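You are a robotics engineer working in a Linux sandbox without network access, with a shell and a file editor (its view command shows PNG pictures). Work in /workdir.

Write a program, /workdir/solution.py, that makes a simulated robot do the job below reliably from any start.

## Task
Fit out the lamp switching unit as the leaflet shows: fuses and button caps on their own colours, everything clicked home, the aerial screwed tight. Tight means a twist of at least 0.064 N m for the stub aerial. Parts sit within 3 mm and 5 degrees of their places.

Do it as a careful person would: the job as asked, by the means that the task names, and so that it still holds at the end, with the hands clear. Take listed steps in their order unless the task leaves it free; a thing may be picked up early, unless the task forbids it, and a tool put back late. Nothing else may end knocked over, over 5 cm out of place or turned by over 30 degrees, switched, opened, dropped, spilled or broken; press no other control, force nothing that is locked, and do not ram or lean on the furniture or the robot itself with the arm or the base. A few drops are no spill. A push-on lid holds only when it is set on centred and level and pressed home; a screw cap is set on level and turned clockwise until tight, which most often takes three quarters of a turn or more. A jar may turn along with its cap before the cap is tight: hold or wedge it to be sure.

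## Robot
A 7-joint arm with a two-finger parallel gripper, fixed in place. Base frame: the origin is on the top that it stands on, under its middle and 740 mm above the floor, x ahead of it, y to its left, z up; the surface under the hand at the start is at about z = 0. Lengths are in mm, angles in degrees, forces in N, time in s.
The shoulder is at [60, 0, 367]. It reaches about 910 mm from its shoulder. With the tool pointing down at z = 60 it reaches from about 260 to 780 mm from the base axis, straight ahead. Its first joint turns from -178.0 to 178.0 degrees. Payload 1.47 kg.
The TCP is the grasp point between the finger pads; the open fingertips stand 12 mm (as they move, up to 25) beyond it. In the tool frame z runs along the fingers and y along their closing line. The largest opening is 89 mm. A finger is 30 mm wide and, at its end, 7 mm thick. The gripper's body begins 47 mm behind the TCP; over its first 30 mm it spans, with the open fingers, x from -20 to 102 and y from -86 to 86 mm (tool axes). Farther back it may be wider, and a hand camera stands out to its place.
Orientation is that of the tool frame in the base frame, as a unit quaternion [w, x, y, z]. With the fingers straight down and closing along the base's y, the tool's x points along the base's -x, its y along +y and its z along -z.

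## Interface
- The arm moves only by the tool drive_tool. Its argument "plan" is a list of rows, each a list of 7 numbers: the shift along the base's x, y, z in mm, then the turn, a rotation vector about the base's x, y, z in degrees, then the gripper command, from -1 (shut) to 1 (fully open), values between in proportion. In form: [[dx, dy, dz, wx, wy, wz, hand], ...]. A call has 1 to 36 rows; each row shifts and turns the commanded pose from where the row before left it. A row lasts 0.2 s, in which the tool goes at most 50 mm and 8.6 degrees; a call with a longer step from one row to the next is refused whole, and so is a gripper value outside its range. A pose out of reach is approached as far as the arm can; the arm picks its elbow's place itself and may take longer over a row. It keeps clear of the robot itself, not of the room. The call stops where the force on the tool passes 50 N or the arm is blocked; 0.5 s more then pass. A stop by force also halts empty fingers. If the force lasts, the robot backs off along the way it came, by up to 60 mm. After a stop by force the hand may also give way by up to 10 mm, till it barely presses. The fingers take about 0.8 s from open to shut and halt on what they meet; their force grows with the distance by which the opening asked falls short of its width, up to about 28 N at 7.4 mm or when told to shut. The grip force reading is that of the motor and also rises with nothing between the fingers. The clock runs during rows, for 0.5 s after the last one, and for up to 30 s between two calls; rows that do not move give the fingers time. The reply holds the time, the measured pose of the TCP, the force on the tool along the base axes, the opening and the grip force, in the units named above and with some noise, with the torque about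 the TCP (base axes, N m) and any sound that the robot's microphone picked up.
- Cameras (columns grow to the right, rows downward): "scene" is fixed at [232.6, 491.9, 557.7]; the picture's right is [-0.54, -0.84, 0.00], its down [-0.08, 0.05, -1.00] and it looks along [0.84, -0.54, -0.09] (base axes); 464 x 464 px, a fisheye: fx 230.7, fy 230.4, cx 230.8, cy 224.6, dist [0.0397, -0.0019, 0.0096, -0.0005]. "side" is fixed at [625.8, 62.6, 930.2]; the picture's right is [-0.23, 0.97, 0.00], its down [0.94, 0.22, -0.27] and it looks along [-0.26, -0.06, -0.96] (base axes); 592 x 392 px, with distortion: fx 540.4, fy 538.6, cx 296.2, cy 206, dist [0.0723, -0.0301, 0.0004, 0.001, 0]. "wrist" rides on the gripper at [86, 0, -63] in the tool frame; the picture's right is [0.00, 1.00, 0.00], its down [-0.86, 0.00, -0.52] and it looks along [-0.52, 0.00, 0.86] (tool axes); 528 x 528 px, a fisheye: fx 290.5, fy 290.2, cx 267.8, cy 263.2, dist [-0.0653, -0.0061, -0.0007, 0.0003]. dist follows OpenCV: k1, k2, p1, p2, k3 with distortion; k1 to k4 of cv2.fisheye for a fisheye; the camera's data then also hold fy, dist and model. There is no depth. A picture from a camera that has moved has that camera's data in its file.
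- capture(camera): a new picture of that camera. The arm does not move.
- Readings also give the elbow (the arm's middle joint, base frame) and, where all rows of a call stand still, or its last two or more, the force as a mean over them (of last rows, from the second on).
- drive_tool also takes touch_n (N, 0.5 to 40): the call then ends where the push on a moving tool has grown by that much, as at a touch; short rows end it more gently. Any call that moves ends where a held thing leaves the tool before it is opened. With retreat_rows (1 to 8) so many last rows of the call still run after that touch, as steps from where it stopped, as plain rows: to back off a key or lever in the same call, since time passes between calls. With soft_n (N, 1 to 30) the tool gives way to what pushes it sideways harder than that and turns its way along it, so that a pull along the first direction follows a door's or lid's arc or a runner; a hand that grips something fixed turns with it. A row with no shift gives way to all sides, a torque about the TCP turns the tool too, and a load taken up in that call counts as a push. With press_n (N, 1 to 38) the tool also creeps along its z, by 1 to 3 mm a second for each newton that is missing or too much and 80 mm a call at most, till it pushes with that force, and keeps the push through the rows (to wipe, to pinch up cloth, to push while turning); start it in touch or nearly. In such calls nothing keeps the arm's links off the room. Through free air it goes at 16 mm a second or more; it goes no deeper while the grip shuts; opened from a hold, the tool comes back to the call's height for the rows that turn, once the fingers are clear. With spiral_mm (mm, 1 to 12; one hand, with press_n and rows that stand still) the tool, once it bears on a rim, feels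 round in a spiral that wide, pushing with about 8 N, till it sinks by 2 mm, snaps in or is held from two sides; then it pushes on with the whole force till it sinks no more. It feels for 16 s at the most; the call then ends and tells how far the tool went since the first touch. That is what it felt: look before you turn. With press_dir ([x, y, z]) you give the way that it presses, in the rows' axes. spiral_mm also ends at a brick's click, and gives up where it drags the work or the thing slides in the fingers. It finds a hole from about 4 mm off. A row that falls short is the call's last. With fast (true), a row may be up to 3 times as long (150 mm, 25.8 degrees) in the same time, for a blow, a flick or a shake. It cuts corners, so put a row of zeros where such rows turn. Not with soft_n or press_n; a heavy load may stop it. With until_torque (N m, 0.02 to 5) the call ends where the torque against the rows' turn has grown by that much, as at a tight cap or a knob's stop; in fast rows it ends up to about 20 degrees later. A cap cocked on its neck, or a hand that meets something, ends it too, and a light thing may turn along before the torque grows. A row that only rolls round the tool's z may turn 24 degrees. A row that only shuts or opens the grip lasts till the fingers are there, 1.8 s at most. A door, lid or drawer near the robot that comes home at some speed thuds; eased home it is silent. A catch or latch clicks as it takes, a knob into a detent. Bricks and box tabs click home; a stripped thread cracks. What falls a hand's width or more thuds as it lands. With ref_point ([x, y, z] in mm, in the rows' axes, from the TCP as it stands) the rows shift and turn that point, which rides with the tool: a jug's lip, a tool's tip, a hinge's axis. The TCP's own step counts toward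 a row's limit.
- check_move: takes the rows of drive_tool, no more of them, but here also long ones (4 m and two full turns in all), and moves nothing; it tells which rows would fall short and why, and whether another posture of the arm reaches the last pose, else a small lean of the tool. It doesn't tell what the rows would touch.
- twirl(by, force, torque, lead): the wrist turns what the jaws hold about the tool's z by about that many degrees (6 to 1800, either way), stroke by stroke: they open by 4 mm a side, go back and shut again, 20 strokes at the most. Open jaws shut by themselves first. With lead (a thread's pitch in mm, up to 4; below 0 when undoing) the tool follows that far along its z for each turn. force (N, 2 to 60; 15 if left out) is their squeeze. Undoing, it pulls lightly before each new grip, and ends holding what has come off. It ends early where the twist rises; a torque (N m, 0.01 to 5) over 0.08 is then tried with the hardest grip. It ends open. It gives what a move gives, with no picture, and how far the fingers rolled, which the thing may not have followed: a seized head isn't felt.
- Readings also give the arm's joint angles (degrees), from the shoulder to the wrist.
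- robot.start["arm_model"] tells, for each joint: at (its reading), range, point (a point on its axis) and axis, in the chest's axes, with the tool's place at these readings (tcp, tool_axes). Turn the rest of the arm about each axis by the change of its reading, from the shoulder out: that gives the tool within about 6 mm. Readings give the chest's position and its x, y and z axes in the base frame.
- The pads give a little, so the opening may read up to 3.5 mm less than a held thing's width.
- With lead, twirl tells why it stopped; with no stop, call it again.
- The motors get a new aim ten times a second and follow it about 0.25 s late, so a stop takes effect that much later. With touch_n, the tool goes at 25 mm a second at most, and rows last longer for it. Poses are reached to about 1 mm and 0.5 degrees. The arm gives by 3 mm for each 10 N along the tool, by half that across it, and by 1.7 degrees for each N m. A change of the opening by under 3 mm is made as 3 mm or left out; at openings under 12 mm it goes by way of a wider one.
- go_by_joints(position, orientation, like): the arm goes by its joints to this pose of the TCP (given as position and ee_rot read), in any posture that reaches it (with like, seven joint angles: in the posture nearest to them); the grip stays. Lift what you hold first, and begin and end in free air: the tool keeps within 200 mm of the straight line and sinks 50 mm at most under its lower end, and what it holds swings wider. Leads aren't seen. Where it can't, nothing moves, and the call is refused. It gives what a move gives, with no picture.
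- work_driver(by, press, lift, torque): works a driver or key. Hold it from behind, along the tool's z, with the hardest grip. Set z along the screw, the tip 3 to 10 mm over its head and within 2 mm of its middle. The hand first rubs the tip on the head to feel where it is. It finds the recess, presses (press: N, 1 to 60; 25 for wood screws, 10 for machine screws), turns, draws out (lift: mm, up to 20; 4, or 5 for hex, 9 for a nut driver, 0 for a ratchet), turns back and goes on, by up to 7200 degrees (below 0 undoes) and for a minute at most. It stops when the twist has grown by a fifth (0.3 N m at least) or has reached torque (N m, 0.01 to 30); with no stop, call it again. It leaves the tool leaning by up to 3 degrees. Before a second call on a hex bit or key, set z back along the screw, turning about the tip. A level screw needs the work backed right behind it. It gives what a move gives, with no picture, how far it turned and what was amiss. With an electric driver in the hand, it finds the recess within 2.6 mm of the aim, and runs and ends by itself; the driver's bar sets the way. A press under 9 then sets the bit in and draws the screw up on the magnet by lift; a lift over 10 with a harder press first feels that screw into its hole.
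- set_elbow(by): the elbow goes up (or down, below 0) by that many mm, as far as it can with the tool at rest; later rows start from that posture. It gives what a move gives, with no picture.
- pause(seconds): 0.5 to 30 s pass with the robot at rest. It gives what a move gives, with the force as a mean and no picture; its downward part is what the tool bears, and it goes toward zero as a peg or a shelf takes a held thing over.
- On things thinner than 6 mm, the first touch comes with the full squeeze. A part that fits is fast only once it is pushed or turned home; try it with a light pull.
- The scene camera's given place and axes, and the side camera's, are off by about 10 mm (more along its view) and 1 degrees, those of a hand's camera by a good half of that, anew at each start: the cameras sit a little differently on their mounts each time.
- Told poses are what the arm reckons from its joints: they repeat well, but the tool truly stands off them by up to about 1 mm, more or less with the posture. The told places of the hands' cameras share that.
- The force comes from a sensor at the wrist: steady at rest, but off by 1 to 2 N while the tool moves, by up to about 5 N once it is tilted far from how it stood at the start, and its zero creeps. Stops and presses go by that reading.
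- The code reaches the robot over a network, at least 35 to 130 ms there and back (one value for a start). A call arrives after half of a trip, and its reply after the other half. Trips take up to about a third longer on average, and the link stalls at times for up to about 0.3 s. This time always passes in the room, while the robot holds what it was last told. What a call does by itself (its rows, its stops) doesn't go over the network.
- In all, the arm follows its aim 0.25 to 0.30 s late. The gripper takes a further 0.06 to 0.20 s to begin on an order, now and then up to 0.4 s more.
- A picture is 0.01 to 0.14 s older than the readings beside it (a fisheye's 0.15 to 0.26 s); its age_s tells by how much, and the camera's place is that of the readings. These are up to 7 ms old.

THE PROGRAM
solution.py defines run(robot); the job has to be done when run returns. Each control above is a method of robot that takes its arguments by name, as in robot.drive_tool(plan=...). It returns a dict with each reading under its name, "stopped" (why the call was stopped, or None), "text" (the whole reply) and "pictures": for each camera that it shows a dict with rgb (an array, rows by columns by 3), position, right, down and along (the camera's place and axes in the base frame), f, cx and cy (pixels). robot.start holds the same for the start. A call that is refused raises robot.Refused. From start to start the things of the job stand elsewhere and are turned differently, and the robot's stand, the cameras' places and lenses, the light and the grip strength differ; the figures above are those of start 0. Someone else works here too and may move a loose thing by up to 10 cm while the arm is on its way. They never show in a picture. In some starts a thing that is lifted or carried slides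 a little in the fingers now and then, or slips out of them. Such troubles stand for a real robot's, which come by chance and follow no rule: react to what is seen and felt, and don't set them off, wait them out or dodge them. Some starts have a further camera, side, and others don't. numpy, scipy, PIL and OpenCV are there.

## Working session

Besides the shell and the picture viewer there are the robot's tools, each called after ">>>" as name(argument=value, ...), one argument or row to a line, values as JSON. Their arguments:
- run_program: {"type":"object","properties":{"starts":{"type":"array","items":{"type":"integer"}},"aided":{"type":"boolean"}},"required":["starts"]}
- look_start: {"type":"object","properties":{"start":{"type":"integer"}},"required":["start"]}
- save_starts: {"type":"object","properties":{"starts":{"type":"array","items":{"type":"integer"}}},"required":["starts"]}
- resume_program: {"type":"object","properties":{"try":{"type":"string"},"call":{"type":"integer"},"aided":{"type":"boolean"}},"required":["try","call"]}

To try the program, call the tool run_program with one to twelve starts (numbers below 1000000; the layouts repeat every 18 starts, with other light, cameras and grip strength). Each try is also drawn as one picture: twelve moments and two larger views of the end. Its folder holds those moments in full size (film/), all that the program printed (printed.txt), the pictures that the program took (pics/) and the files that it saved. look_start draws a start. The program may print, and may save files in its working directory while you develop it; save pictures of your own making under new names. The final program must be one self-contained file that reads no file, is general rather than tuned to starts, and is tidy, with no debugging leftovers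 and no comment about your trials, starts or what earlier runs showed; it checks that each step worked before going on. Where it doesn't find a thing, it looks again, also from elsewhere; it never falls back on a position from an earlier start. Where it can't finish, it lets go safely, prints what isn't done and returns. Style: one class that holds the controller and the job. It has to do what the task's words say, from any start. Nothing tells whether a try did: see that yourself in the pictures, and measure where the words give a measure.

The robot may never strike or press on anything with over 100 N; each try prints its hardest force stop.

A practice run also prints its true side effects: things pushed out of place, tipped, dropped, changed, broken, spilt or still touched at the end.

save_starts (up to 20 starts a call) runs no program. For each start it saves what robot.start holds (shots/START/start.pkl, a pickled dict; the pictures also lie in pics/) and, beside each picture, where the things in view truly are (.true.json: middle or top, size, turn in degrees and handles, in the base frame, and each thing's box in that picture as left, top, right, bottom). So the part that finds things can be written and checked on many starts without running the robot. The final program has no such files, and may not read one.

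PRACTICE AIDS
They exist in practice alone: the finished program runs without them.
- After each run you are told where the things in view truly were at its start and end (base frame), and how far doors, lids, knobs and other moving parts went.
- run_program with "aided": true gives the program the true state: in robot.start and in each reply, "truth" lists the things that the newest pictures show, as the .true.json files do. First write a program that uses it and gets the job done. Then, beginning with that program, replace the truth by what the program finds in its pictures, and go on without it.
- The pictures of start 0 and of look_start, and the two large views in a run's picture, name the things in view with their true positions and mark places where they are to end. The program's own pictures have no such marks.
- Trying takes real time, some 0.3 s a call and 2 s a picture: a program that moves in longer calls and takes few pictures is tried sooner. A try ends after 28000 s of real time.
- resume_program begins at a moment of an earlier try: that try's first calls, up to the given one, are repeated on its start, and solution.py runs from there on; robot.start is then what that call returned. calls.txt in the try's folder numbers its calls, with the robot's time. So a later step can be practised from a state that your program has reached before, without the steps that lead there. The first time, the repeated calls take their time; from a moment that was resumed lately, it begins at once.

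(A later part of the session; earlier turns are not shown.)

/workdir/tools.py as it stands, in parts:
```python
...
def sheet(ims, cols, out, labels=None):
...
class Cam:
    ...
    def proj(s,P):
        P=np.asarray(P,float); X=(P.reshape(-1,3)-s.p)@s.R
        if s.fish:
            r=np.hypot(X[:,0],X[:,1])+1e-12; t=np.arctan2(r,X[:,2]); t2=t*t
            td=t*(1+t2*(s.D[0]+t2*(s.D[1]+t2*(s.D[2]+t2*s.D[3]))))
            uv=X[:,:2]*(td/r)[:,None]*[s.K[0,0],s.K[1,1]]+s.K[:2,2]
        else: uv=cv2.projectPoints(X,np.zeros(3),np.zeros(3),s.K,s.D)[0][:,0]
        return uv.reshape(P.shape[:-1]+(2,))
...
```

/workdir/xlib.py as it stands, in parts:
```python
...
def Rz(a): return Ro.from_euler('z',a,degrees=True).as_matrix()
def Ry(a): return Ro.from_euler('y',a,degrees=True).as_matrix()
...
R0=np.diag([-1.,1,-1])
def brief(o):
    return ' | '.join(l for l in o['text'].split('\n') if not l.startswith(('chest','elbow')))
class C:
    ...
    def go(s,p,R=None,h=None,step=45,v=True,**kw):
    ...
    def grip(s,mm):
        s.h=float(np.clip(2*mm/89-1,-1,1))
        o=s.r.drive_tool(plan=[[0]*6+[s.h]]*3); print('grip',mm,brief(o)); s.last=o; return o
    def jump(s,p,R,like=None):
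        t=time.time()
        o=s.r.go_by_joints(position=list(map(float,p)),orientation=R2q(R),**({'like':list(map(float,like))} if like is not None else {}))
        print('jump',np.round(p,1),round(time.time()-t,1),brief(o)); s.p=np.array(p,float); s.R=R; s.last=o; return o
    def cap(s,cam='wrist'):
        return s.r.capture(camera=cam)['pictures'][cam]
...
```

View /workdir/tmp/a.png

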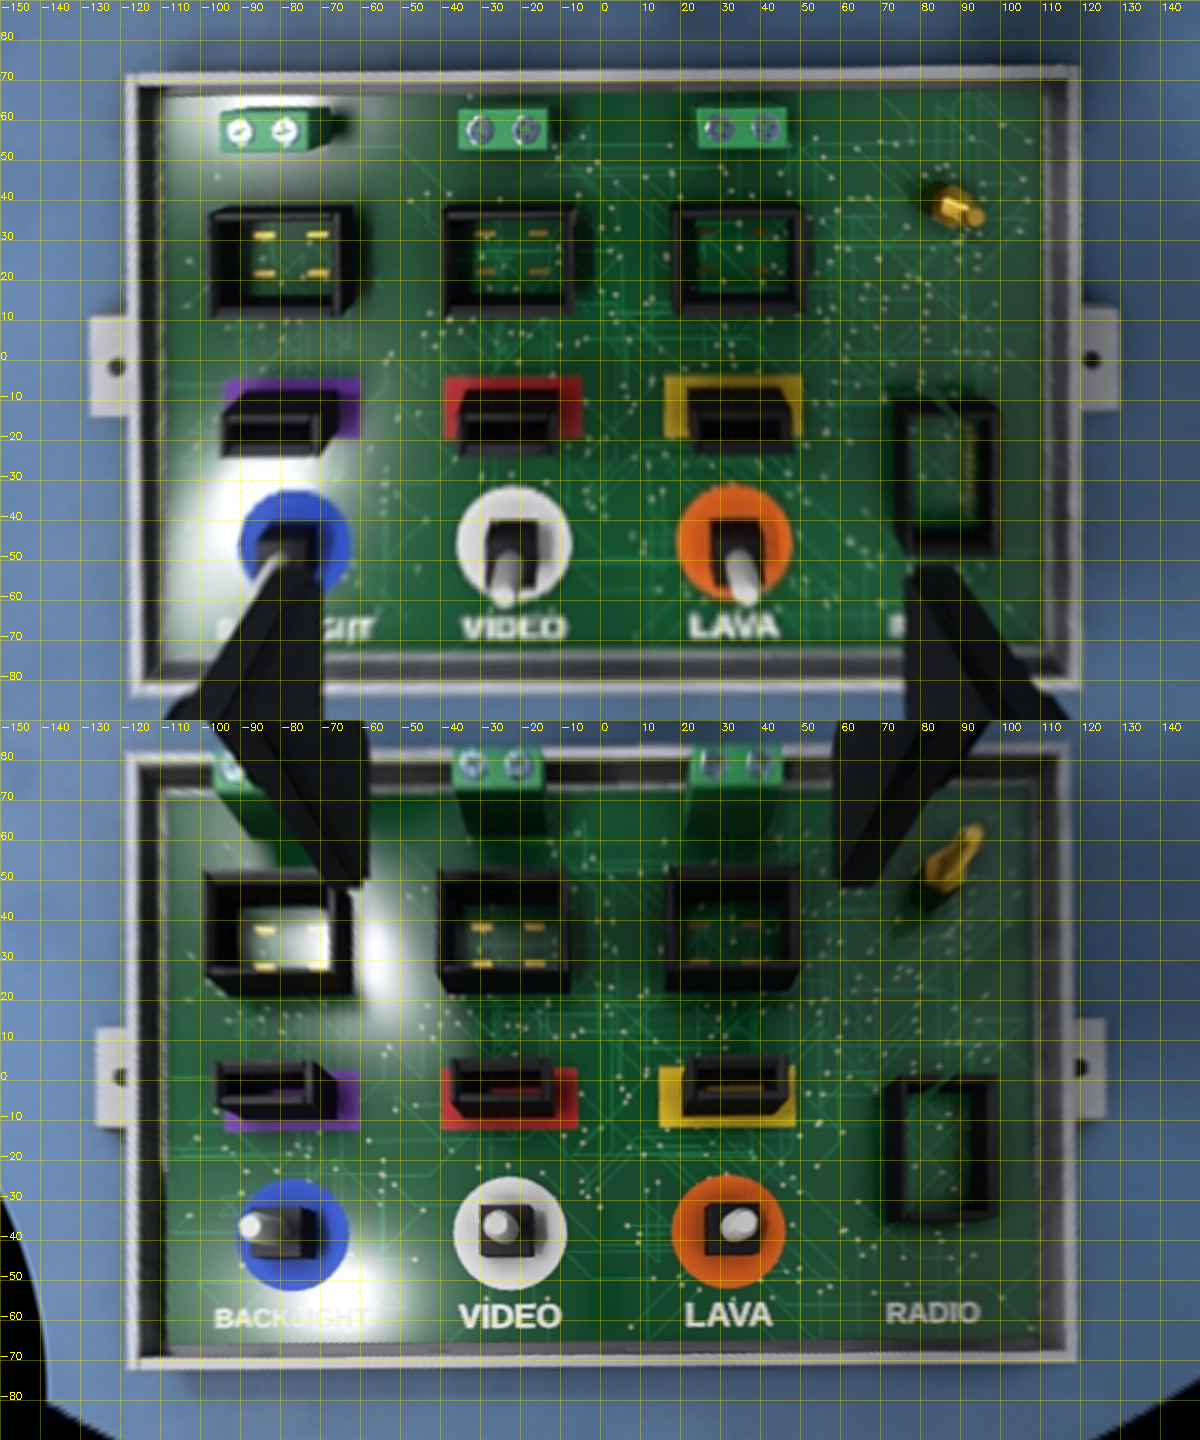

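```bash
cd /workdir; cat > geo.py <<'E'
"""dev: generic edge fit of convex-solid models"""
import numpy as np, cv2
from scipy.optimize import least_squares
from scipy.spatial.transform import Rotation as Ro
from tools import *
def rect(a,b): return np.array([[a,-b],[a,b],[-a,b],[-a,-b]])/2.
def circ(d,n=24,ph=0): t=np.arange(n)*2*np.pi/n+ph; return np.c_[np.cos(t),np.sin(t)]*d/2
def solid(mat,lo,z0,z1,at=(0,0),hi=None,use=True):
    hi=lo if hi is None else hi; n=len(lo)
    return (mat,np.r_[np.c_[lo+at,np.full(n,z0)],np.c_[hi+at,np.full(n,z1)]],use)
COL=dict(green=(35,90,55),black=(22,22,26),blue=(35,70,190),white=(215,215,220),orange=(210,95,35),purple=(100,45,150),red=(165,30,35),yellow=(190,160,30),
  table=(75,105,145),grey=(160,160,168),brass=(160,120,30),stem=(190,190,190),metal=(130,132,140),rack=(85,85,92),term=(55,150,95))
class Topo:
    def __init__(s,solids):
        s.mat=[x[0] for x in solids]; E=[];F=[];s.fs=[];o=0
        for k,(m,V,use) in enumerate(solids):
            n=len(V)//2; f=len(F); s.fs.append(f)
            F+=[(o,o+2,o+1),(o+n,o+n+1,o+n+2)]+[(o+i,o+(i+1)%n,o+n+i) for i in range(n)]
            if use:
                for i in range(n):
                    j=(i+1)%n
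                    E+=[(o+i,o+j,f,f+2+i,k),(o+n+i,o+n+j,f+1,f+2+i,k),(o+j,o+n+j,f+2+i,f+2+j,k)]
            o+=2*n
        s.E=np.array(E); s.F=np.array(F); s.vs=np.concatenate([[k]*len(x[1]) for k,x in enumerate(solids)])
    def planes(s,V):
        N=np.cross(V[s.F[:,1]]-V[s.F[:,0]],V[s.F[:,2]]-V[s.F[:,0]]); N/=np.linalg.norm(N,axis=1)[:,None]
        return N,np.sum(N*V[s.F[:,0]],1)
    def cast(s,N,D,o,dirs):
        den=dirs@N.T; num=D-N@o
        with np.errstate(all='ignore'): t=num/den
        tin=np.maximum.reduceat(np.where(den<0,t,-1e9),s.fs,axis=1); tout=np.minimum.reduceat(np.where(den>0,t,1e9),s.fs,axis=1)
        return np.where((tin<tout)&(tin>0),tin,np.inf)
    def samples(s,V,cam,gap=3.):
        N,D=s.planes(V); front=N@cam.p>D
        E=s.E[front[s.E[:,2]]!=front[s.E[:,3]]]
        L=np.linalg.norm(cam.proj(V[E[:,0]])-cam.proj(V[E[:,1]]),axis=1); n=np.round(L/gap).astype(int); n=np.clip(n,L>1.0,40)
        e=np.repeat(E,n,axis=0); t=np.concatenate([(np.arange(k)+.5)/k for k in n if k])
        Lr=np.repeat(L,n); ok=(Lr<12)|((t*Lr>2)&((1-t)*Lr>2))
        A,B=V[e[:,0]],V[e[:,1]]; P=A+(B-A)*t[:,None]
        d=P-cam.p; r=np.linalg.norm(d,axis=1); d/=r[:,None]
        m=np.cross(d,B-A); m/=np.linalg.norm(m,axis=1)[:,None]
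        cen=np.array([V[s.vs==k].mean(0) for k in range(len(s.mat))])
        m*=np.sign(np.sum(m*(P-cen[e[:,4]]),1))[:,None]
        px=r[:,None]/290
        ti=s.cast(N,D,cam.p,d-m*.3/290); ok&=(ti.argmin(1)==e[:,4])|(ti.min(1)>r-.05)
        ti2=s.cast(N,D,cam.p,d-m*2/290); ok&=np.array(s.mat)[ti2.argmin(1)]==np.array(s.mat)[e[:,4]]; ok&=np.isfinite(ti2.min(1))
        M=np.array(s.mat+['table'])
        def mat(k):
            to=s.cast(N,D,cam.p,d+m*k/290); return M[np.where(np.isfinite(to.min(1)),to.argmin(1),-1)]
        out=mat(.3); ok&=(out==mat(2.2))&(out!=M[e[:,4]])
        uv=cam.proj(P); tg=cam.proj(P+(B-A)*1e-3)-uv; tg/=np.linalg.norm(tg,axis=1)[:,None]+1e-12
        nr=np.c_[tg[:,1],-tg[:,0]]; nr*=np.sign(np.sum(nr*(cam.proj(P+m*.1)-uv),1))[:,None]
        ok&=(np.hypot(uv[:,0]-266,uv[:,1]-263)<262)&(uv>6).all(1)&(uv<522).all(1)&~cam.hidden(uv)
        return dict(i=e[ok,0],j=e[ok,1],t=t[ok],uv=uv[ok],n=nr[ok],mi=M[e[ok,4]],mo=out[ok],k=e[ok,4])
def measure(cam,S,rng,gamma=1.0):
    img=(cam.rgb/255.).astype(np.float32)**gamma
    s=np.arange(-rng-4,rng+4.01,.25); tg=np.c_[S['n'][:,1],-S['n'][:,0]]
    prof=0
    for o in (-1,0,1):
        Q=(S['uv'][:,None]+s[None,:,None]*S['n'][:,None]+o*tg[:,None]).astype(np.float32)
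        prof=prof+cv2.remap(img,Q[...,0],Q[...,1],cv2.INTER_LINEAR)/3
    d=np.array([np.subtract(COL[b],COL[a]) for a,b in zip(S['mi'],S['mo'])],float)
    W=np.eye(3)-.6/3
    d=d@W; d/=np.linalg.norm(d,axis=1)[:,None]
    g=np.einsum('nsc,nc->ns',(prof[:,8:]**(1/gamma)-prof[:,:-8]**(1/gamma))@W,d); sg=s[4:-4]
    sc=g*np.exp(-.5*(sg/(1.2*rng))**2)*(abs(sg)<=rng); k=sc.argmax(1)+4; a=np.arange(len(k))
    seg=prof[a[:,None],k[:,None]+np.arange(-9,10)]
    ci,co=seg[:,:2].mean(1),seg[:,-2:].mean(1); dc=co-ci; c2=np.sum(dc*dc,1)+1e-9
    al=np.einsum('nsc,nc->ns',seg-ci[:,None],dc)/c2[:,None]
    off=s[k]+(0.5-al.mean(1))*19*.25
    w=np.clip(g[a,k-4]/.08,0,1)*(abs(off-s[k])<1)
    return S['uv']+off[:,None]*S['n'],w
def draw(cam,S,k=3,tgt=None,w=None):
    im=cv2.resize(cam.rgb,None,fx=k,fy=k,interpolation=cv2.INTER_CUBIC)
    for p in S['uv']: cv2.circle(im,tuple(np.round(((p+.5)*k-.5)*8).astype(int)),7,(0,255,255),-1,cv2.LINE_AA,3)
    return im
CP=np.array([86,0,-63.]); CR=np.array([[0,1,0],[-.8556,0,-.5175],[-.5175,0,.8556]]).T
class WCam(Cam):
    def __init__(s,d):
        Cam.__init__(s,d); s.p0,s.R0=s.p.copy(),s.R.copy()
        s.tR=s.R0@CR.T; s.tp=s.p0-s.tR@CP; s.mask=True
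    def set(s,he,dv=np.zeros(6)):
        s.R=Ro.from_rotvec(np.radians(dv[3:])).as_matrix()@s.tR@Ro.from_rotvec(np.radians(he[3:])).as_matrix()@CR; s.p=s.p0+s.tR@he[:3]+dv[:3]
    def hidden(s,uv): return (uv[:,1]>312)&s.mask
def fit(model,P,free,cams,he,rngs=(14,9,6,4,3,2,2),fit_he=True,dvs=None,dv_sig=(.4,.06),gamma=1.0,bias=False,sig={},quiet=False):
    """model(P)->solids in world. returns P, he, dvs"""
    topo=Topo(model(P)); nv=len(cams); dvs=np.zeros((nv,6)) if dvs is None else dvs; P=dict(P); P0=dict(P)
    def unpack(x):
        Q=dict(P); Q.update(zip(free,x)); n=len(free)
        return Q,x[n:n+6],x[n+6:].reshape(-1,6)
    verts=lambda Q:np.concatenate([a[1] for a in model(Q)])
    x=np.r_[[P[k] for k in free],he,dvs.ravel()]; he0=he.copy(); dv0=dvs.copy()
    for rng in rngs:
        Q,he,dvs=unpack(x); V=verts(Q); SS=[]
        for c,dv in zip(cams,dvs):
            c.set(he,dv); S=topo.samples(V,c); S['tg'],S['w']=measure(c,S,rng,gamma); SS.append(S)
        def one(V,c,S,he,dv):
            c.set(he,dv); X=V[S['i']]+(V[S['j']]-V[S['i']])*S['t'][:,None]
            return np.sum((c.proj(X)-S['tg'])*S['n'],1)
        def res(x):
            Q,he,dvs=unpack(x); V=verts(Q)
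            return np.concatenate([one(V,c,S,he,dv) for c,S,dv in zip(cams,SS,dvs)])
        w0=np.concatenate([S['w'] for S in SS]); vid=np.concatenate([[i]*len(S['w']) for i,S in enumerate(SS)]); n=len(free)+6
        r=res(x); J=np.zeros((len(r),len(x)))
        for i in range(n):
            e=np.zeros(len(x)); e[i]=1e-3; J[:,i]=(res(x+e)-r)/1e-3
        for i in range(6):
            e=np.zeros(len(x)); e[n+i::6]=1e-3; J[np.arange(len(r)),n+6*vid+i]=(res(x+e)-r)/1e-3
        sg=np.r_[[sig.get(k,5) for k in free],[6,6,6,.7,.7,.7] if fit_he else [1e-4]*6,np.tile(np.repeat(dv_sig,3),nv)]
        xm=np.r_[[P0[k] for k in free],np.zeros(6) if fit_he else he0,np.zeros(6*nv)]
        dx=np.zeros(len(x))
        for it in range(8):
            rr=r+J@dx; w=w0/(1+(rr/max(.3,rng/5))**2)/ (0.6**2*max(1,rng/3)**2)
            H=J.T@(J*w[:,None])+np.diag(1/sg**2); dx=-np.linalg.solve(H,J.T@(w*r)+(x-xm)/sg**2)
        x=x+dx; rr=r+J@dx
        if not quiet: print(rng,len(r),'mad',np.median(abs(rr[w0>.5])).round(3),end='; ')
    Q,he,dvs=unpack(x); sd=np.sqrt(np.diag(np.linalg.inv(H)))
    for c,dv in zip(cams,dvs): c.set(he,dv)
    if not quiet:
        print(); print(' '.join(f'{k}={Q[k]:.2f}({s:.2f})' for k,s in zip(free,sd))); print('he',he.round(2),sd[len(free):n].round(2))
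    o=0
    for S in SS: S['r']=rr[o:o+len(S['w'])]; o+=len(S['w'])
    return Q,he,dvs,SS
def place(solids,R,p): return [(m,V@R.T+p,u) for m,V,u in solids]
E
cat > m1.py <<'E'
from geo import *
from xlib import Rz
import glob,pickle
P=dict(X=313,Y=-137,yaw=47,zb=6,u0=-81,pitch=57.5,vr=31,vf=-9,vb=-44,dd=30,pw=35,ph=16,fw=25,fh=11,fz=17,rw=34,rh=27,rz=15,bw=13,bz=12,sd=6,sz=22,
 ur=89,vra=-23,qw=26,qh=38,qz=13,uj=88,vj=44,jd=6,jz=20,hd=10,hz=9,tv=62,tw=22,th=10,tz=19,cw=246,ch=158,cz=12,ct=2.5,Bw=236,Bh=148)
def unit(P):
    g=type('o',(),P); S=[solid('green',rect(g.Bw,g.Bh),g.zb-1.6,g.zb,use=False)]
    for i,(a,b) in enumerate((('purple','blue'),('red','white'),('yellow','orange'))):
        u=g.u0+i*g.pitch
        S+=[solid(a,rect(g.pw,g.ph),g.zb,g.zb+.05,(u,g.vf)),solid(b,circ(g.dd),g.zb,g.zb+.05,(u,g.vb)),solid('black',rect(g.fw,g.fh),g.zb,g.fz,(u,g.vf)),
            solid('black',rect(g.rw,g.rh),g.zb,g.rz,(u,g.vr)),solid('black',rect(g.bw,g.bw),g.zb,g.bz,(u,g.vb)),solid('stem',circ(g.sd,16),g.bz,g.sz,(u,g.vb)),
            solid('term',rect(g.tw,g.th),g.zb,g.tz,(u,g.tv),use=False)]
    S+=[solid('black',rect(g.qw,g.qh),g.zb,g.qz,(g.ur,g.vra)),solid('brass',circ(g.jd,16),g.hz,g.jz,(g.uj,g.vj)),solid('brass',circ(g.hd,6),g.zb,g.hz,(g.uj,g.vj),use=False)]
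    S+=[solid('grey',rect(g.cw,g.ct),0,g.cz,(0,k*(g.ch-g.ct)/2)) for k in (-1,1)]+[solid('grey',rect(g.ct,g.ch),0,g.cz,(k*(g.cw-g.ct)/2,0)) for k in (-1,1)]
    S+=[solid('grey',rect(g.cw-1,g.ch-1),0,2,use=False)]
    return place(S,Rz(g.yaw),[g.X,g.Y,0])
if __name__=='__main__':
    f=sorted(glob.glob('runs/005_start0/pics/*wrist.json'))[22:]+sorted(glob.glob('runs/002_start0/pics/*wrist.json'))[4:]
    cams=[WCam(x) for x in f]
    he=np.zeros(6)
    P,he,dv,SS=fit(unit,P,['X','Y','yaw','zb','pitch','u0','vr','vf','vb'],cams,he,rngs=(25,20,14,9,6),sig=dict(X=.5,Y=.5,yaw=.5,zb=1),dv_sig=(.1,.02))
    P,he,dv,SS=fit(unit,P,[k for k in P if k not in ('tv','tw','th','tz','hd','hz','Bw','Bh','ct')],cams,he,rngs=(9,6,6,4,4,3,2,2),sig=dict(X=.5,Y=.5,yaw=.5))
    print(dv.round(2)); pickle.dump((P,he,dv),open('tmp/m1.pkl','wb'))
    sheet([draw(cams[i],SS[i],2)[:700,100:950] for i in (1,2,5,12)],2,'tmp/a.png')
E
time python3 m1.py
```

```text
25 8652 mad 1.126; 20 8659 mad 0.714; 14 8667 mad 0.667; 9 8662 mad 0.623; 6 8680 mad 0.571; 
X=312.89(0.05) Y=-137.17(0.05) yaw=47.45(0.03) zb=8.21(0.05) pitch=57.79(0.03) u0=-80.86(0.07) vr=32.13(0.05) vf=-8.91(0.04) vb=-44.74(0.05)
he [ 8.5  -1.3  -6.32 -0.15 -0.45 -0.12] [0.09 0.07 0.06 0.02 0.04 0.03]
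9 8670 mad 0.215; 6 8729 mad 0.179; 6 3692 mad 0.366; 4 5430 mad 0.296; 4 3692 mad 0.295; 3 3920 mad 0.266; 2 3540 mad 0.195; 2 5120 mad 0.21; 
X=313.09(0.11) Y=-136.46(0.12) yaw=47.47(0.08) zb=4.78(0.49) u0=-81.83(0.13) pitch=57.81(0.09) vr=32.13(5.00) vf=-9.04(0.04) vb=-45.05(0.08) dd=29.94(0.07) pw=35.60(0.10) ph=16.22(0.05) fw=24.67(0.09) fh=10.63(0.04) fz=8.71(0.51) rw=34.00(5.00) rh=27.00(5.00) rz=15.00(5.00) bw=13.00(5.00) bz=8.50(3.88) sd=7.14(0.08) sz=11.60(0.50) ur=89.00(5.00) vra=-23.00(5.00) qw=26.00(5.00) qh=38.00(5.00) qz=13.00(5.00) uj=87.34(0.28) vj=44.83(0.19) jd=3.64(0.28) jz=22.35(0.69) cw=243.06(0.38) ch=159.83(0.27) cz=3.65(0.55)
he [ 8.19 -0.94  1.55 -0.07 -0.26 -0.04] [0.18 0.16 0.5  0.04 0.06 0.08]
[[-0.16  0.3  -0.38 -0.01  0.01 -0.04]
 [-0.14 -0.   -0.25 -0.01 -0.01 -0.01]
 [-0.59  0.27 -0.08 -0.01  0.03  0.01]
 [ 0.09 -0.45 -0.06 -0.01 -0.02  0.01]
 [-0.08  0.19  0.04  0.04  0.02  0.06]
 [-0.11  0.14  0.07  0.02  0.03  0.  ]
 [ 0.24  0.58 -0.13  0.03 -0.01  0.01]
 [ 0.28  0.31 -0.01  0.01 -0.01 -0.  ]
 [-0.21 -0.07  0.06  0.02  0.03 -0.02]
 [-0.07 -0.04  0.38  0.01  0.01  0.  ]
 [-0.29 -0.13  0.07 -0.    0.01  0.01]
 [-0.26 -0.31  0.49 -0.01  0.03  0.04]
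 [ 1.44 -1.32  0.61 -0.14 -0.14 -0.01]
 [ 0.05  0.02 -0.73  0.02  0.03 -0.04]
 [-0.21  0.17 -0.43  0.01  0.03 -0.01]
 [-0.1  -0.1  -0.29  0.01 -0.   -0.01]]
real	0m6.915s
user	0m12.120s
sys	0m0.224s
```

View /workdir/tmp/a.png

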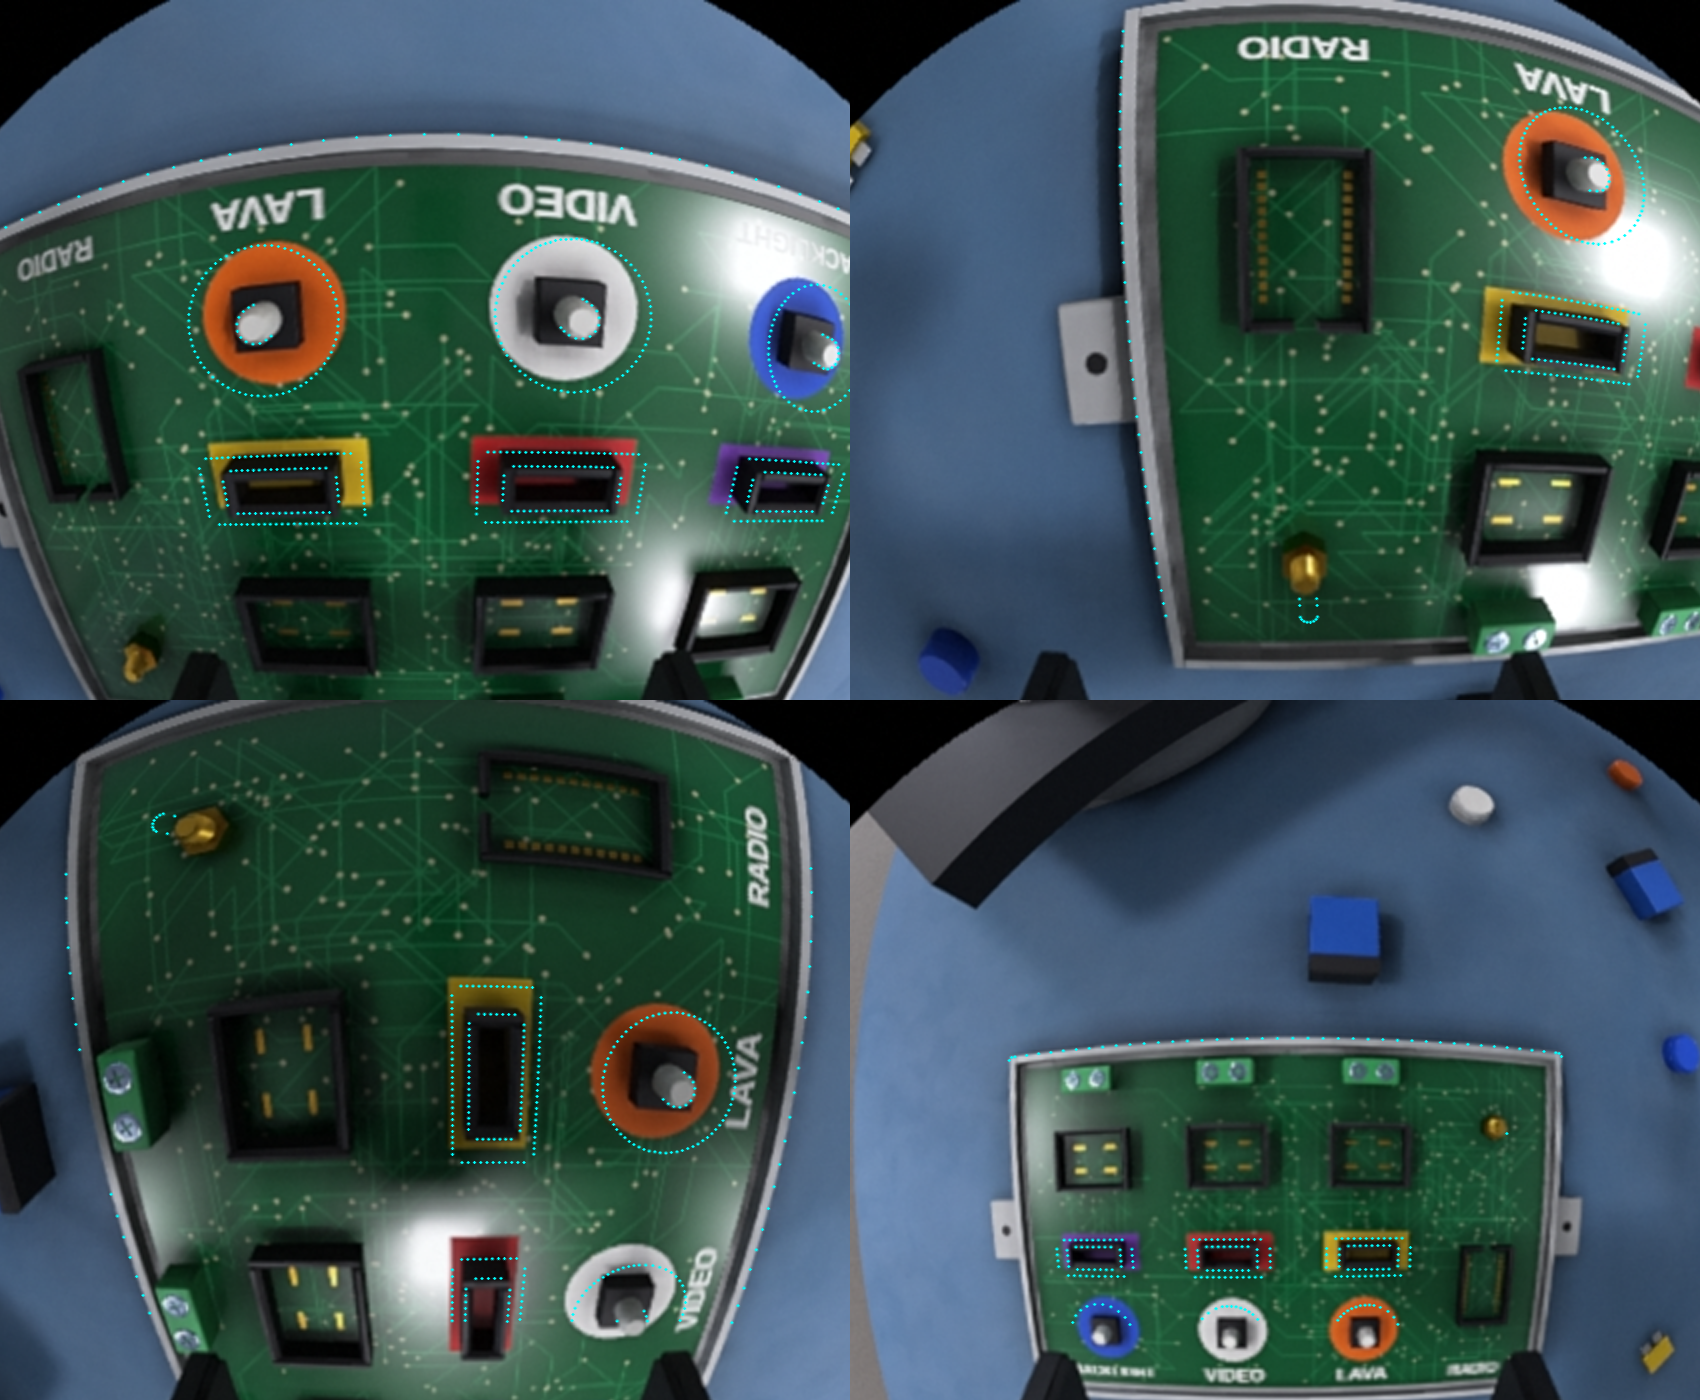

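```bash
cd /workdir; cat > x1.py <<'E'
def run(robot):
    c=C(robot)
    T=robot.start['truth']
    g=lambda n:[t for t in T if n in t['name']]
    c.jump([450,-150,300],Rz(180)@R0,[-20,0,0,130,0,50,0])
    U=np.array([313.1,-136.5,0]); u=Rz(47.47)@[1,0,0.]; v=Rz(47.47)@[0,1,0.]
    c.go([420,-200,100],v=False)
    for gap in (0,8,14,19,28,40,60,89):
        c.grip(gap); c.cap()
    def view(t,yaw,pitch,z):
        R=Rz(yaw)@Ry(pitch)@R0; a=R@CA; cam=R@CP
        zc=z+cam[2]; p=np.array([t[0],t[1],8])+a*((zc-8)/a[2])-cam
        c.go(p,R,v=False); o=robot.pause(seconds=.5); print(p,brief(o)); c.cap()
    for yaw,pitch in ((137,30),(137,-20),(227,-20),(227,30),(180,45)):
        for a,b in ((-30,0),(70,0)):
            view(U+a*u+b*v,yaw,pitch,60)
    view(U,180,0,150)
    c.go([420,-200,60],Rz(137.47)@R0,v=False); c.grip(0)
    def touch(p,z0):
        c.go([p[0],p[1],55],v=False); c.go([p[0],p[1],z0+32],v=False)
        o=c.go([p[0],p[1],z0+18],step=1,touch_n=3,v=False); o2=robot.pause(seconds=.5); print('touch',o2['position'],o2['mean force'] if 'mean force' in o2 else o2['wrist_force'],o['stopped'])
        c.go([p[0],p[1],60],v=False)
    touch([430,-190],0)
    touch(U+63*u+5*v,8)
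    touch(U+34*u-9*v,19)
    touch(U+34*u+32*v,16)
    touch(U+89*u-23*v,14)
    touch(U+89*u+44*v,18)
    touch(U+0*u-78*v,12)
    touch([430,-190],0)
E
cat xlib.py x1.py > solution.py
```

```text
(no output)
```

>>> run_program(
  starts=[0],
  aided=true,
)

```text
start 0: the program ran to its end; ended at 122 s after 93 calls; force stops 1, the hardest at 50 N; side effects: none; picture: runs/006_start0/film.png
truly, at the start (base frame, mm): lamp switching unit middle [313.0, -137.0, 11.0], turned 47.0 degrees; relay middle [238.0, -36.0, 11.0], turned -134.0 degrees; relay middle [305.0, 128.0, 11.0], turned 77.0 degrees; relay middle [560.0, -147.0, 11.0], turned -13.0 degrees; purple fuse middle [510.0, -110.0, 3.0], turned -44.0 degrees; red fuse middle [564.0, -232.0, 3.0], turned 79.0 degrees; yellow fuse middle [504.0, -34.0, 3.0], turned 89.0 degrees; blue button cap middle [384.0, 74.0, 7.0], turned 19.0 degrees; white button cap middle [220.0, 73.0, 7.0], turned -3.0 degrees; orange button cap middle [248.0, 200.0, 7.0], turned -37.0 degrees; radio board middle [665.0, -149.0, 6.0], turned -42.0 degrees; stub aerial middle [502.0, -254.0, 6.0], turned -106.0 degrees; leaflet middle [649.0, 115.0, 133.0], turned -57.0 degrees
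truly, at the end (base frame, mm): lamp switching unit middle [296.0, -207.0, 11.0], turned 48.0 degrees; relay middle [238.0, -36.0, 11.0], turned -134.0 degrees; relay middle [305.0, 128.0, 11.0], turned 77.0 degrees; relay middle [560.0, -147.0, 11.0], turned -13.0 degrees; purple fuse middle [510.0, -110.0, 3.0], turned -44.0 degrees; red fuse middle [564.0, -232.0, 3.0], turned 79.0 degrees; yellow fuse middle [504.0, -34.0, 3.0], turned 89.0 degrees; blue button cap middle [384.0, 74.0, 7.0], turned 19.0 degrees; white button cap middle [220.0, 73.0, 7.0], turned -3.0 degrees; orange button cap middle [248.0, 200.0, 7.0], turned -37.0 degrees; radio board middle [665.0, -149.0, 6.0], turned -42.0 degrees; stub aerial middle [502.0, -254.0, 6.0], turned -106.0 degrees; leaflet middle [649.0, 115.0, 133.0], turned -57.0 degrees
gripper_force: 0.0 | joint angles: [-36.5, 15.1, 2.9, 156.0, 83.3, 29.2, -161.8]
[ 237.81 -158.61   60.  ] time_s: 51.0 | position: [237.3, -158.0, 60.8] | ee_rot: [0.0, 0.924, 0.0, 0.383] | wrist_force: [-0.2, -0.2, 0.0] | mean force: [-0.1, -0.16, 0.05] | moment: [0.03, -0.02, 0.02] | finger_gap: 88.9 | gripper_force: 0.1 | joint angles: [-5.0, 28.6, -56.1, 172.1, 117.9, 69.7, -175.2]
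[305.41 -84.92  60.  ] time_s: 53.0 | position: [246.7, -147.8, 60.4] | ee_rot: [0.0, 0.924, 0.0, 0.383] | wrist_force: [-0.2, -0.2, 0.0] | mean force: [-0.22, -0.27, 0.02] | moment: [0.02, -0.03, 0.01] | finger_gap: 88.9 | gripper_force: 0.1 | joint angles: [-2.5, 26.7, -54.3, 173.1, 121.7, 67.9, -175.0]
[ 351.09 -136.5   150.  ] time_s: 57.0 | position: [292.8, -199.0, 149.9] | ee_rot: [0.0, 1.0, -0.002, 0.0] | wrist_force: [-0.2, -0.1, 0.0] | mean force: [-0.15, -0.05, 0.03] | moment: [0.01, -0.03, 0.0] | finger_gap: 88.9 | gripper_force: 0.0 | joint angles: [-36.5, -9.5, -4.3, 161.9, -1.5, 27.6, -39.2]
grip 0 time_s: 61.5 | position: [361.8, -262.4, 59.4] | ee_rot: [0.0, 0.931, -0.364, -0.002] | wrist_force: [-0.2, 0.1, 0.1] | mean force: [-0.18, -0.04, 0.02] | moment: [-0.02, -0.04, 0.0] | finger_gap: 0.0 | gripper_force: 22.3 | joint angles: [-36.5, 22.7, -3.6, 142.3, 5.1, 15.3, -2.1] | joints allow a turn about the tool's z of: [220.0, -220.0]
touch [372.0, -252.4, 36.3] [-0.08, -0.12, 0.3] stopped in row 2: the force on the tool changed by as much as was asked; the commanded pose now lies on the row's line, as far along as the tool got
touch [352.4, -87.1, 36.6] [-0.25, -0.07, 0.43] stopped in row 5: the force on the tool changed by as much as was asked; the commanded pose now lies on the row's line, as far along as the tool got
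touch [343.4, -118.4, 36.6] [1.25, -0.56, 0.51] None
touch [312.3, -89.9, 36.3] [-0.16, -0.1, 0.42] stopped in row 14: the force on the tool changed by as much as was asked; the commanded pose now lies on the row's line, as far along as the tool got
touch [390.1, -86.7, 32.0] [-0.26, -0.03, 0.15] None
touch [340.6, -41.1, 36.4] [-0.18, -0.17, 0.1] None
touch [370.8, -189.2, 32.4] [-0.24, -0.08, 0.01] stopped in row 13: the force on the tool changed by as much as was asked; the commanded pose now lies on the row's line, as far along as the tool got
touch [430.3, -189.8, 36.3] [-0.49, 0.13, 0.72] stopped in row 2: the force on the tool changed by as much as was asked; the commanded pose now lies on the row's line, as far along as the tool got
```

```bash
cd /workdir; grep -v '^grip' runs/006_start0/printed.txt | cut -c1-100 | head -14; python3 -c "
from tools import *
import glob
f=sorted(glob.glob('runs/006_start0/pics/*wrist.json'))[1:]
sheet([cv2.resize(Cam(x).rgb,None,fx=.6,fy=.6,interpolation=cv2.INTER_AREA) for x in [f[0],f[7]]+f[8:]],5,'tmp/a.png')
"
```

```text
jump [ 450 -150  300] 3.4 time_s: 4.1 | position: [450.0, -149.6, 300.2] | ee_rot: [0.001, 1.0, -0.0
[ 263.62 -131.37   60.  ] time_s: 24.5 | position: [264.1, -131.3, 60.2] | ee_rot: [0.094, 0.899, -0
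[331.21 -57.68  60.  ] time_s: 27.3 | position: [331.3, -57.4, 59.9] | ee_rot: [0.094, 0.899, -0.355
[ 292.27 -158.09   60.  ] time_s: 30.9 | position: [291.9, -157.9, 60.2] | ee_rot: [-0.062, 0.916, -
[359.86 -84.4   60.  ] time_s: 33.6 | position: [359.1, -83.4, 60.0] | ee_rot: [-0.062, 0.916, -0.36
[ 292.3  -159.16   60.  ] time_s: 38.2 | position: [292.3, -157.5, 60.3] | ee_rot: [0.068, 0.903, 0.
[359.9  -85.47  60.  ] time_s: 41.0 | position: [360.3, -84.1, 60.2] | ee_rot: [0.068, 0.903, 0.393,
[ 265.59 -187.81   60.  ] time_s: 44.5 | position: [265.9, -186.8, 60.2] | ee_rot: [-0.105, 0.885, 0
[ 333.19 -114.12   60.  ] time_s: 47.3 | position: [332.8, -112.8, 60.1] | ee_rot: [-0.105, 0.885, 0
[ 237.81 -158.61   60.  ] time_s: 51.0 | position: [237.3, -158.0, 60.8] | ee_rot: [0.0, 0.924, 0.0,
[305.41 -84.92  60.  ] time_s: 53.0 | position: [246.7, -147.8, 60.4] | ee_rot: [0.0, 0.924, 0.0, 0.
[ 351.09 -136.5   150.  ] time_s: 57.0 | position: [292.8, -199.0, 149.9] | ee_rot: [0.0, 1.0, -0.00
touch [372.0, -252.4, 36.3] [-0.08, -0.12, 0.3] stopped in row 2: the force on the tool changed by a
touch [352.4, -87.1, 36.6] [-0.25, -0.07, 0.43] stopped in row 5: the force on the tool changed by a
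```

View /workdir/tmp/a.png

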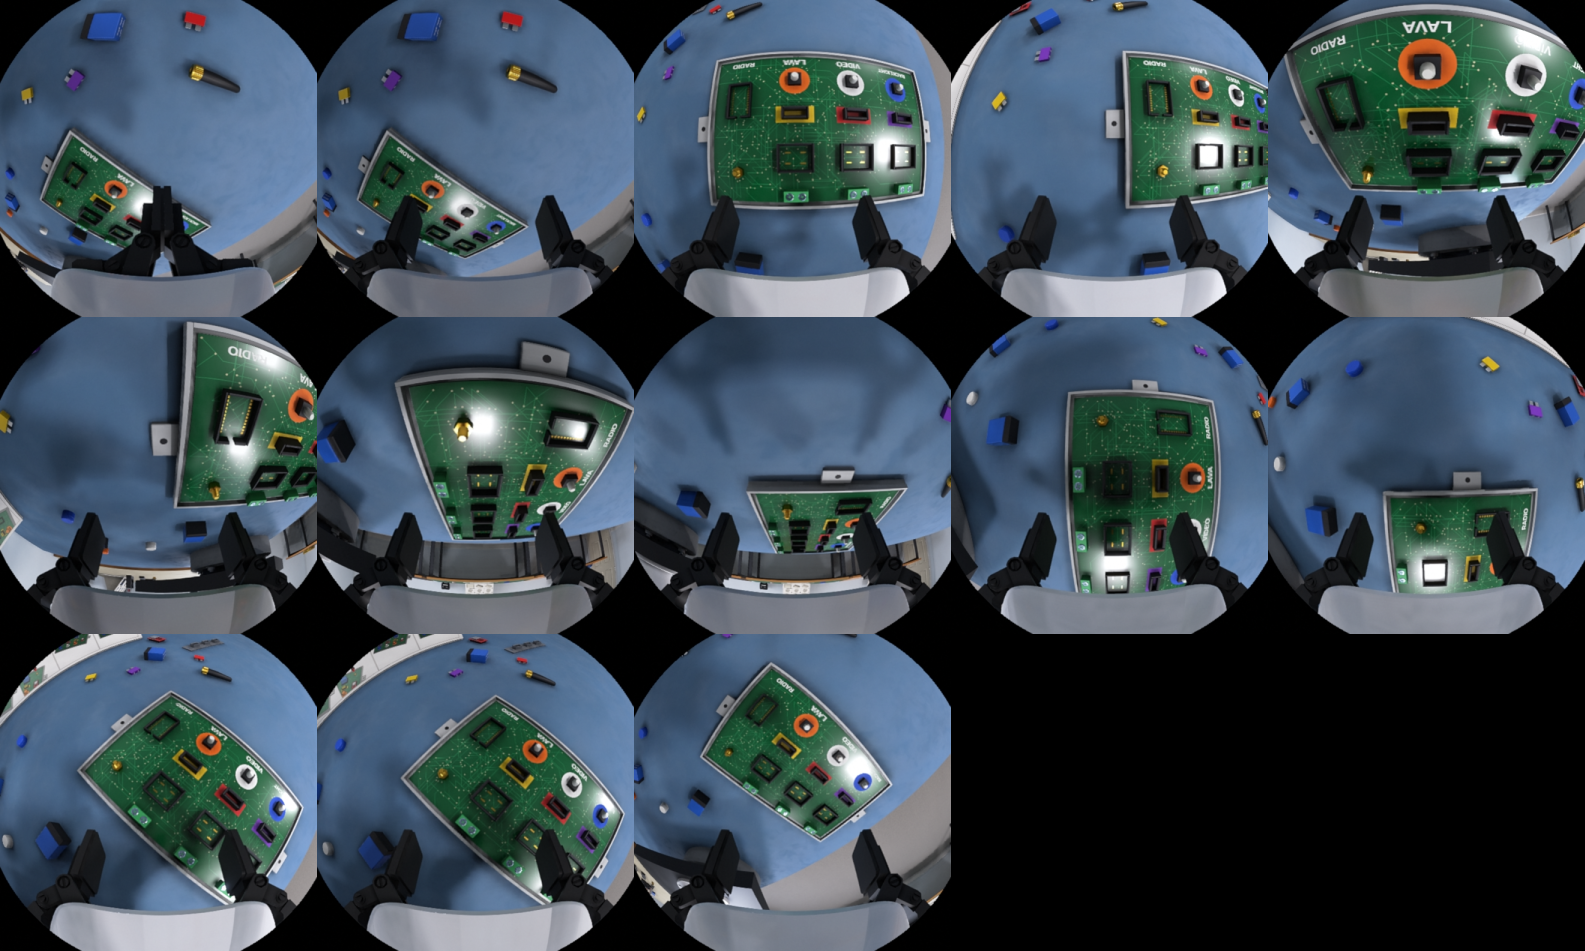

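```bash
cd /workdir
cat > m1.py <<'E'
from geo import *
from xlib import Rz
import glob,pickle
P=dict(X=313,Y=-137,yaw=47.4,zb=8,u0=-81,pitch=57.8,vr=32,vf=-9,vb=-45,dd=30,pw=35.6,ph=16,fw=25,fh=11,fz=11,rw=34,rh=27,rz=9,bw=13,bz=6,sd=6,sz=14,
 ur=89,vra=-23,qw=26,qh=38,qz=7,uj=88,vj=44,jd=6,jz=12,hd=10,hz=3,tv=62,tw=22,th=10,tz=12,cw=246,ch=158,cz=12,ct=2.5,Bw=236,Bh=148)
def unit(P):
    g=type('o',(),P); z=g.zb; S=[solid('green',rect(g.Bw,g.Bh),z-1.6,z,use=False)]
    for i,(a,b) in enumerate((('purple','blue'),('red','white'),('yellow','orange'))):
        u=g.u0+i*g.pitch
        S+=[solid(a,rect(g.pw,g.ph),z,z+.05,(u,g.vf)),solid(b,circ(g.dd,32),z,z+.05,(u,g.vb)),solid('black',rect(g.fw,g.fh),z,z+g.fz,(u,g.vf)),
            solid('black',rect(g.rw,g.rh),z,z+g.rz,(u,g.vr)),solid('black',rect(g.bw,g.bw),z,z+g.bz,(u,g.vb)),solid('stem',circ(g.sd,16),z+g.bz,z+g.sz,(u,g.vb)),
            solid('term',rect(g.tw,g.th),z,z+g.tz,(u,g.tv),use=False)]
    S+=[solid('black',rect(g.qw,g.qh),z,z+g.qz,(g.ur,g.vra)),solid('brass',circ(g.jd,16),z+g.hz,z+g.jz,(g.uj,g.vj)),solid('brass',circ(g.hd,6),z,z+g.hz,(g.uj,g.vj),use=False)]
    S+=[solid('grey',rect(g.cw,g.ct),z-8,z-8+g.cz,(0,k*(g.ch-g.ct)/2)) for k in (-1,1)]+[solid('grey',rect(g.ct,g.ch),z-8,z-8+g.cz,(k*(g.cw-g.ct)/2,0)) for k in (-1,1)]
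    S+=[solid('grey',rect(g.cw-1,g.ch-1),z-8,z-6,use=False)]
    return place(S,Rz(g.yaw),[g.X,g.Y,0])
if __name__=='__main__':
    G=[k for k in P if k not in ('tv','tw','th','tz','hd','hz','Bw','Bh','ct')]
    f=sorted(glob.glob('runs/005_start0/pics/*wrist.json'))[22:]
    cams=[WCam(x) for x in f]
    he=np.array([8.3,-1,-6,0,-.4,0])
    P1,he1,dv,SS=fit(unit,P,['X','Y','yaw'],cams,he,rngs=(9,6),sig=dict(X=.5,Y=.5,yaw=.5,zb=1),dv_sig=(.1,.02))
    P1,he1,dv,SS=fit(unit,P1,[k for k in G if k!='zb'],cams,he1,rngs=(6,6,4,4,3,2,2),sig=dict(X=.5,Y=.5,yaw=.5))
    f=sorted(glob.glob('runs/006_start0/pics/*wrist.json'))[9:]
    cams2=[WCam(x) for x in f]
    for XY in ((313,-137),(296,-207)):
        for c in cams2:
            Q=dict(P1,X=XY[0],Y=XY[1]); Q,_,_,S=fit(unit,Q,['X','Y','yaw'],[c],he1,rngs=(9,6,4),fit_he=False,quiet=True); print(np.round([Q['X'],Q['Y'],Q['yaw'],np.median(abs(S[0]['r'])),S[0]['w'].mean()],2),end=' ')
        print()
    pickle.dump((P1,he1),open('tmp/m1.pkl','wb'))
    sheet([draw(cams[i],SS[i],2)[:700,100:950] for i in (1,2,5,6)],2,'tmp/a.png')
E
time python3 m1.py
```

```text
9 6410 mad 0.717; 6 6436 mad 0.632; 
X=312.88(0.04) Y=-137.07(0.04) yaw=47.45(0.03)
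he [ 7.99 -1.44 -6.68 -0.21 -0.13 -0.15] [0.11 0.08 0.06 0.03 0.05 0.03]
6 6429 mad 0.155; 6 6622 mad 0.157; 4 6625 mad 0.144; 4 6623 mad 0.144; 3 6621 mad 0.139; 2 6621 mad 0.132; 2 6620 mad 0.131; 
X=313.23(0.13) Y=-136.61(0.13) yaw=47.54(0.09) u0=-81.90(0.13) pitch=57.95(0.09) vr=31.96(0.06) vf=-9.00(0.03) vb=-44.99(0.08) dd=30.29(0.05) pw=36.31(0.07) ph=16.30(0.03) fw=24.37(0.06) fh=10.49(0.03) fz=9.67(0.07) rw=33.13(0.08) rh=26.07(0.06) rz=7.57(0.09) bw=12.75(0.03) bz=5.91(0.06) sd=7.15(0.04) sz=12.01(0.09) ur=88.17(0.14) vra=-25.04(0.06) qw=24.49(0.09) qh=36.09(0.08) qz=6.00(0.10) uj=87.97(0.16) vj=45.02(0.13) jd=5.60(0.21) jz=12.77(0.23) cw=243.26(0.38) ch=159.47(0.25) cz=12.22(0.06)
he [ 8.23 -1.14 -6.77 -0.12 -0.28 -0.12] [0.17 0.16 0.21 0.03 0.03 0.09]
[ 312.68 -138.16   45.24    2.45    0.24] [ 316.1  -136.55   44.52    2.59    0.28] [ 312.23 -136.6    45.86    2.73    0.22] [ 314.46 -134.77   44.44    2.43    0.26] [ 315.75 -135.35   45.06    2.14    0.25] [ 318.45 -139.54   51.95    2.03    0.21] [ 315.03 -137.29   43.79    2.21    0.2 ] [ 313.12 -133.04   44.05    1.56    0.13] [ 315.19 -137.47   44.63    2.41    0.25] [ 315.25 -137.41   44.57    2.49    0.23] [ 316.19 -140.16   45.85    2.62    0.23] 
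[ 296.65 -206.91   47.66    0.19    0.89] [ 296.55 -207.27   47.67    0.25    0.93] [ 296.42 -207.22   47.67    0.17    0.92] [ 296.29 -207.3    47.6     0.29    0.89] [ 296.4  -207.17   47.71    0.2     0.86] [ 296.72 -207.02   47.64    0.44    0.65] [ 296.49 -207.21   47.73    0.19    0.82] [ 295.87 -206.82   47.22    0.58    0.98] [ 296.71 -206.82   47.68    0.21    0.91] [ 296.63 -206.84   47.66    0.24    0.9 ] [ 296.81 -207.34   47.67    0.25    0.88] 
real	0m6.723s
user	0m12.046s
sys	0m0.136s
```

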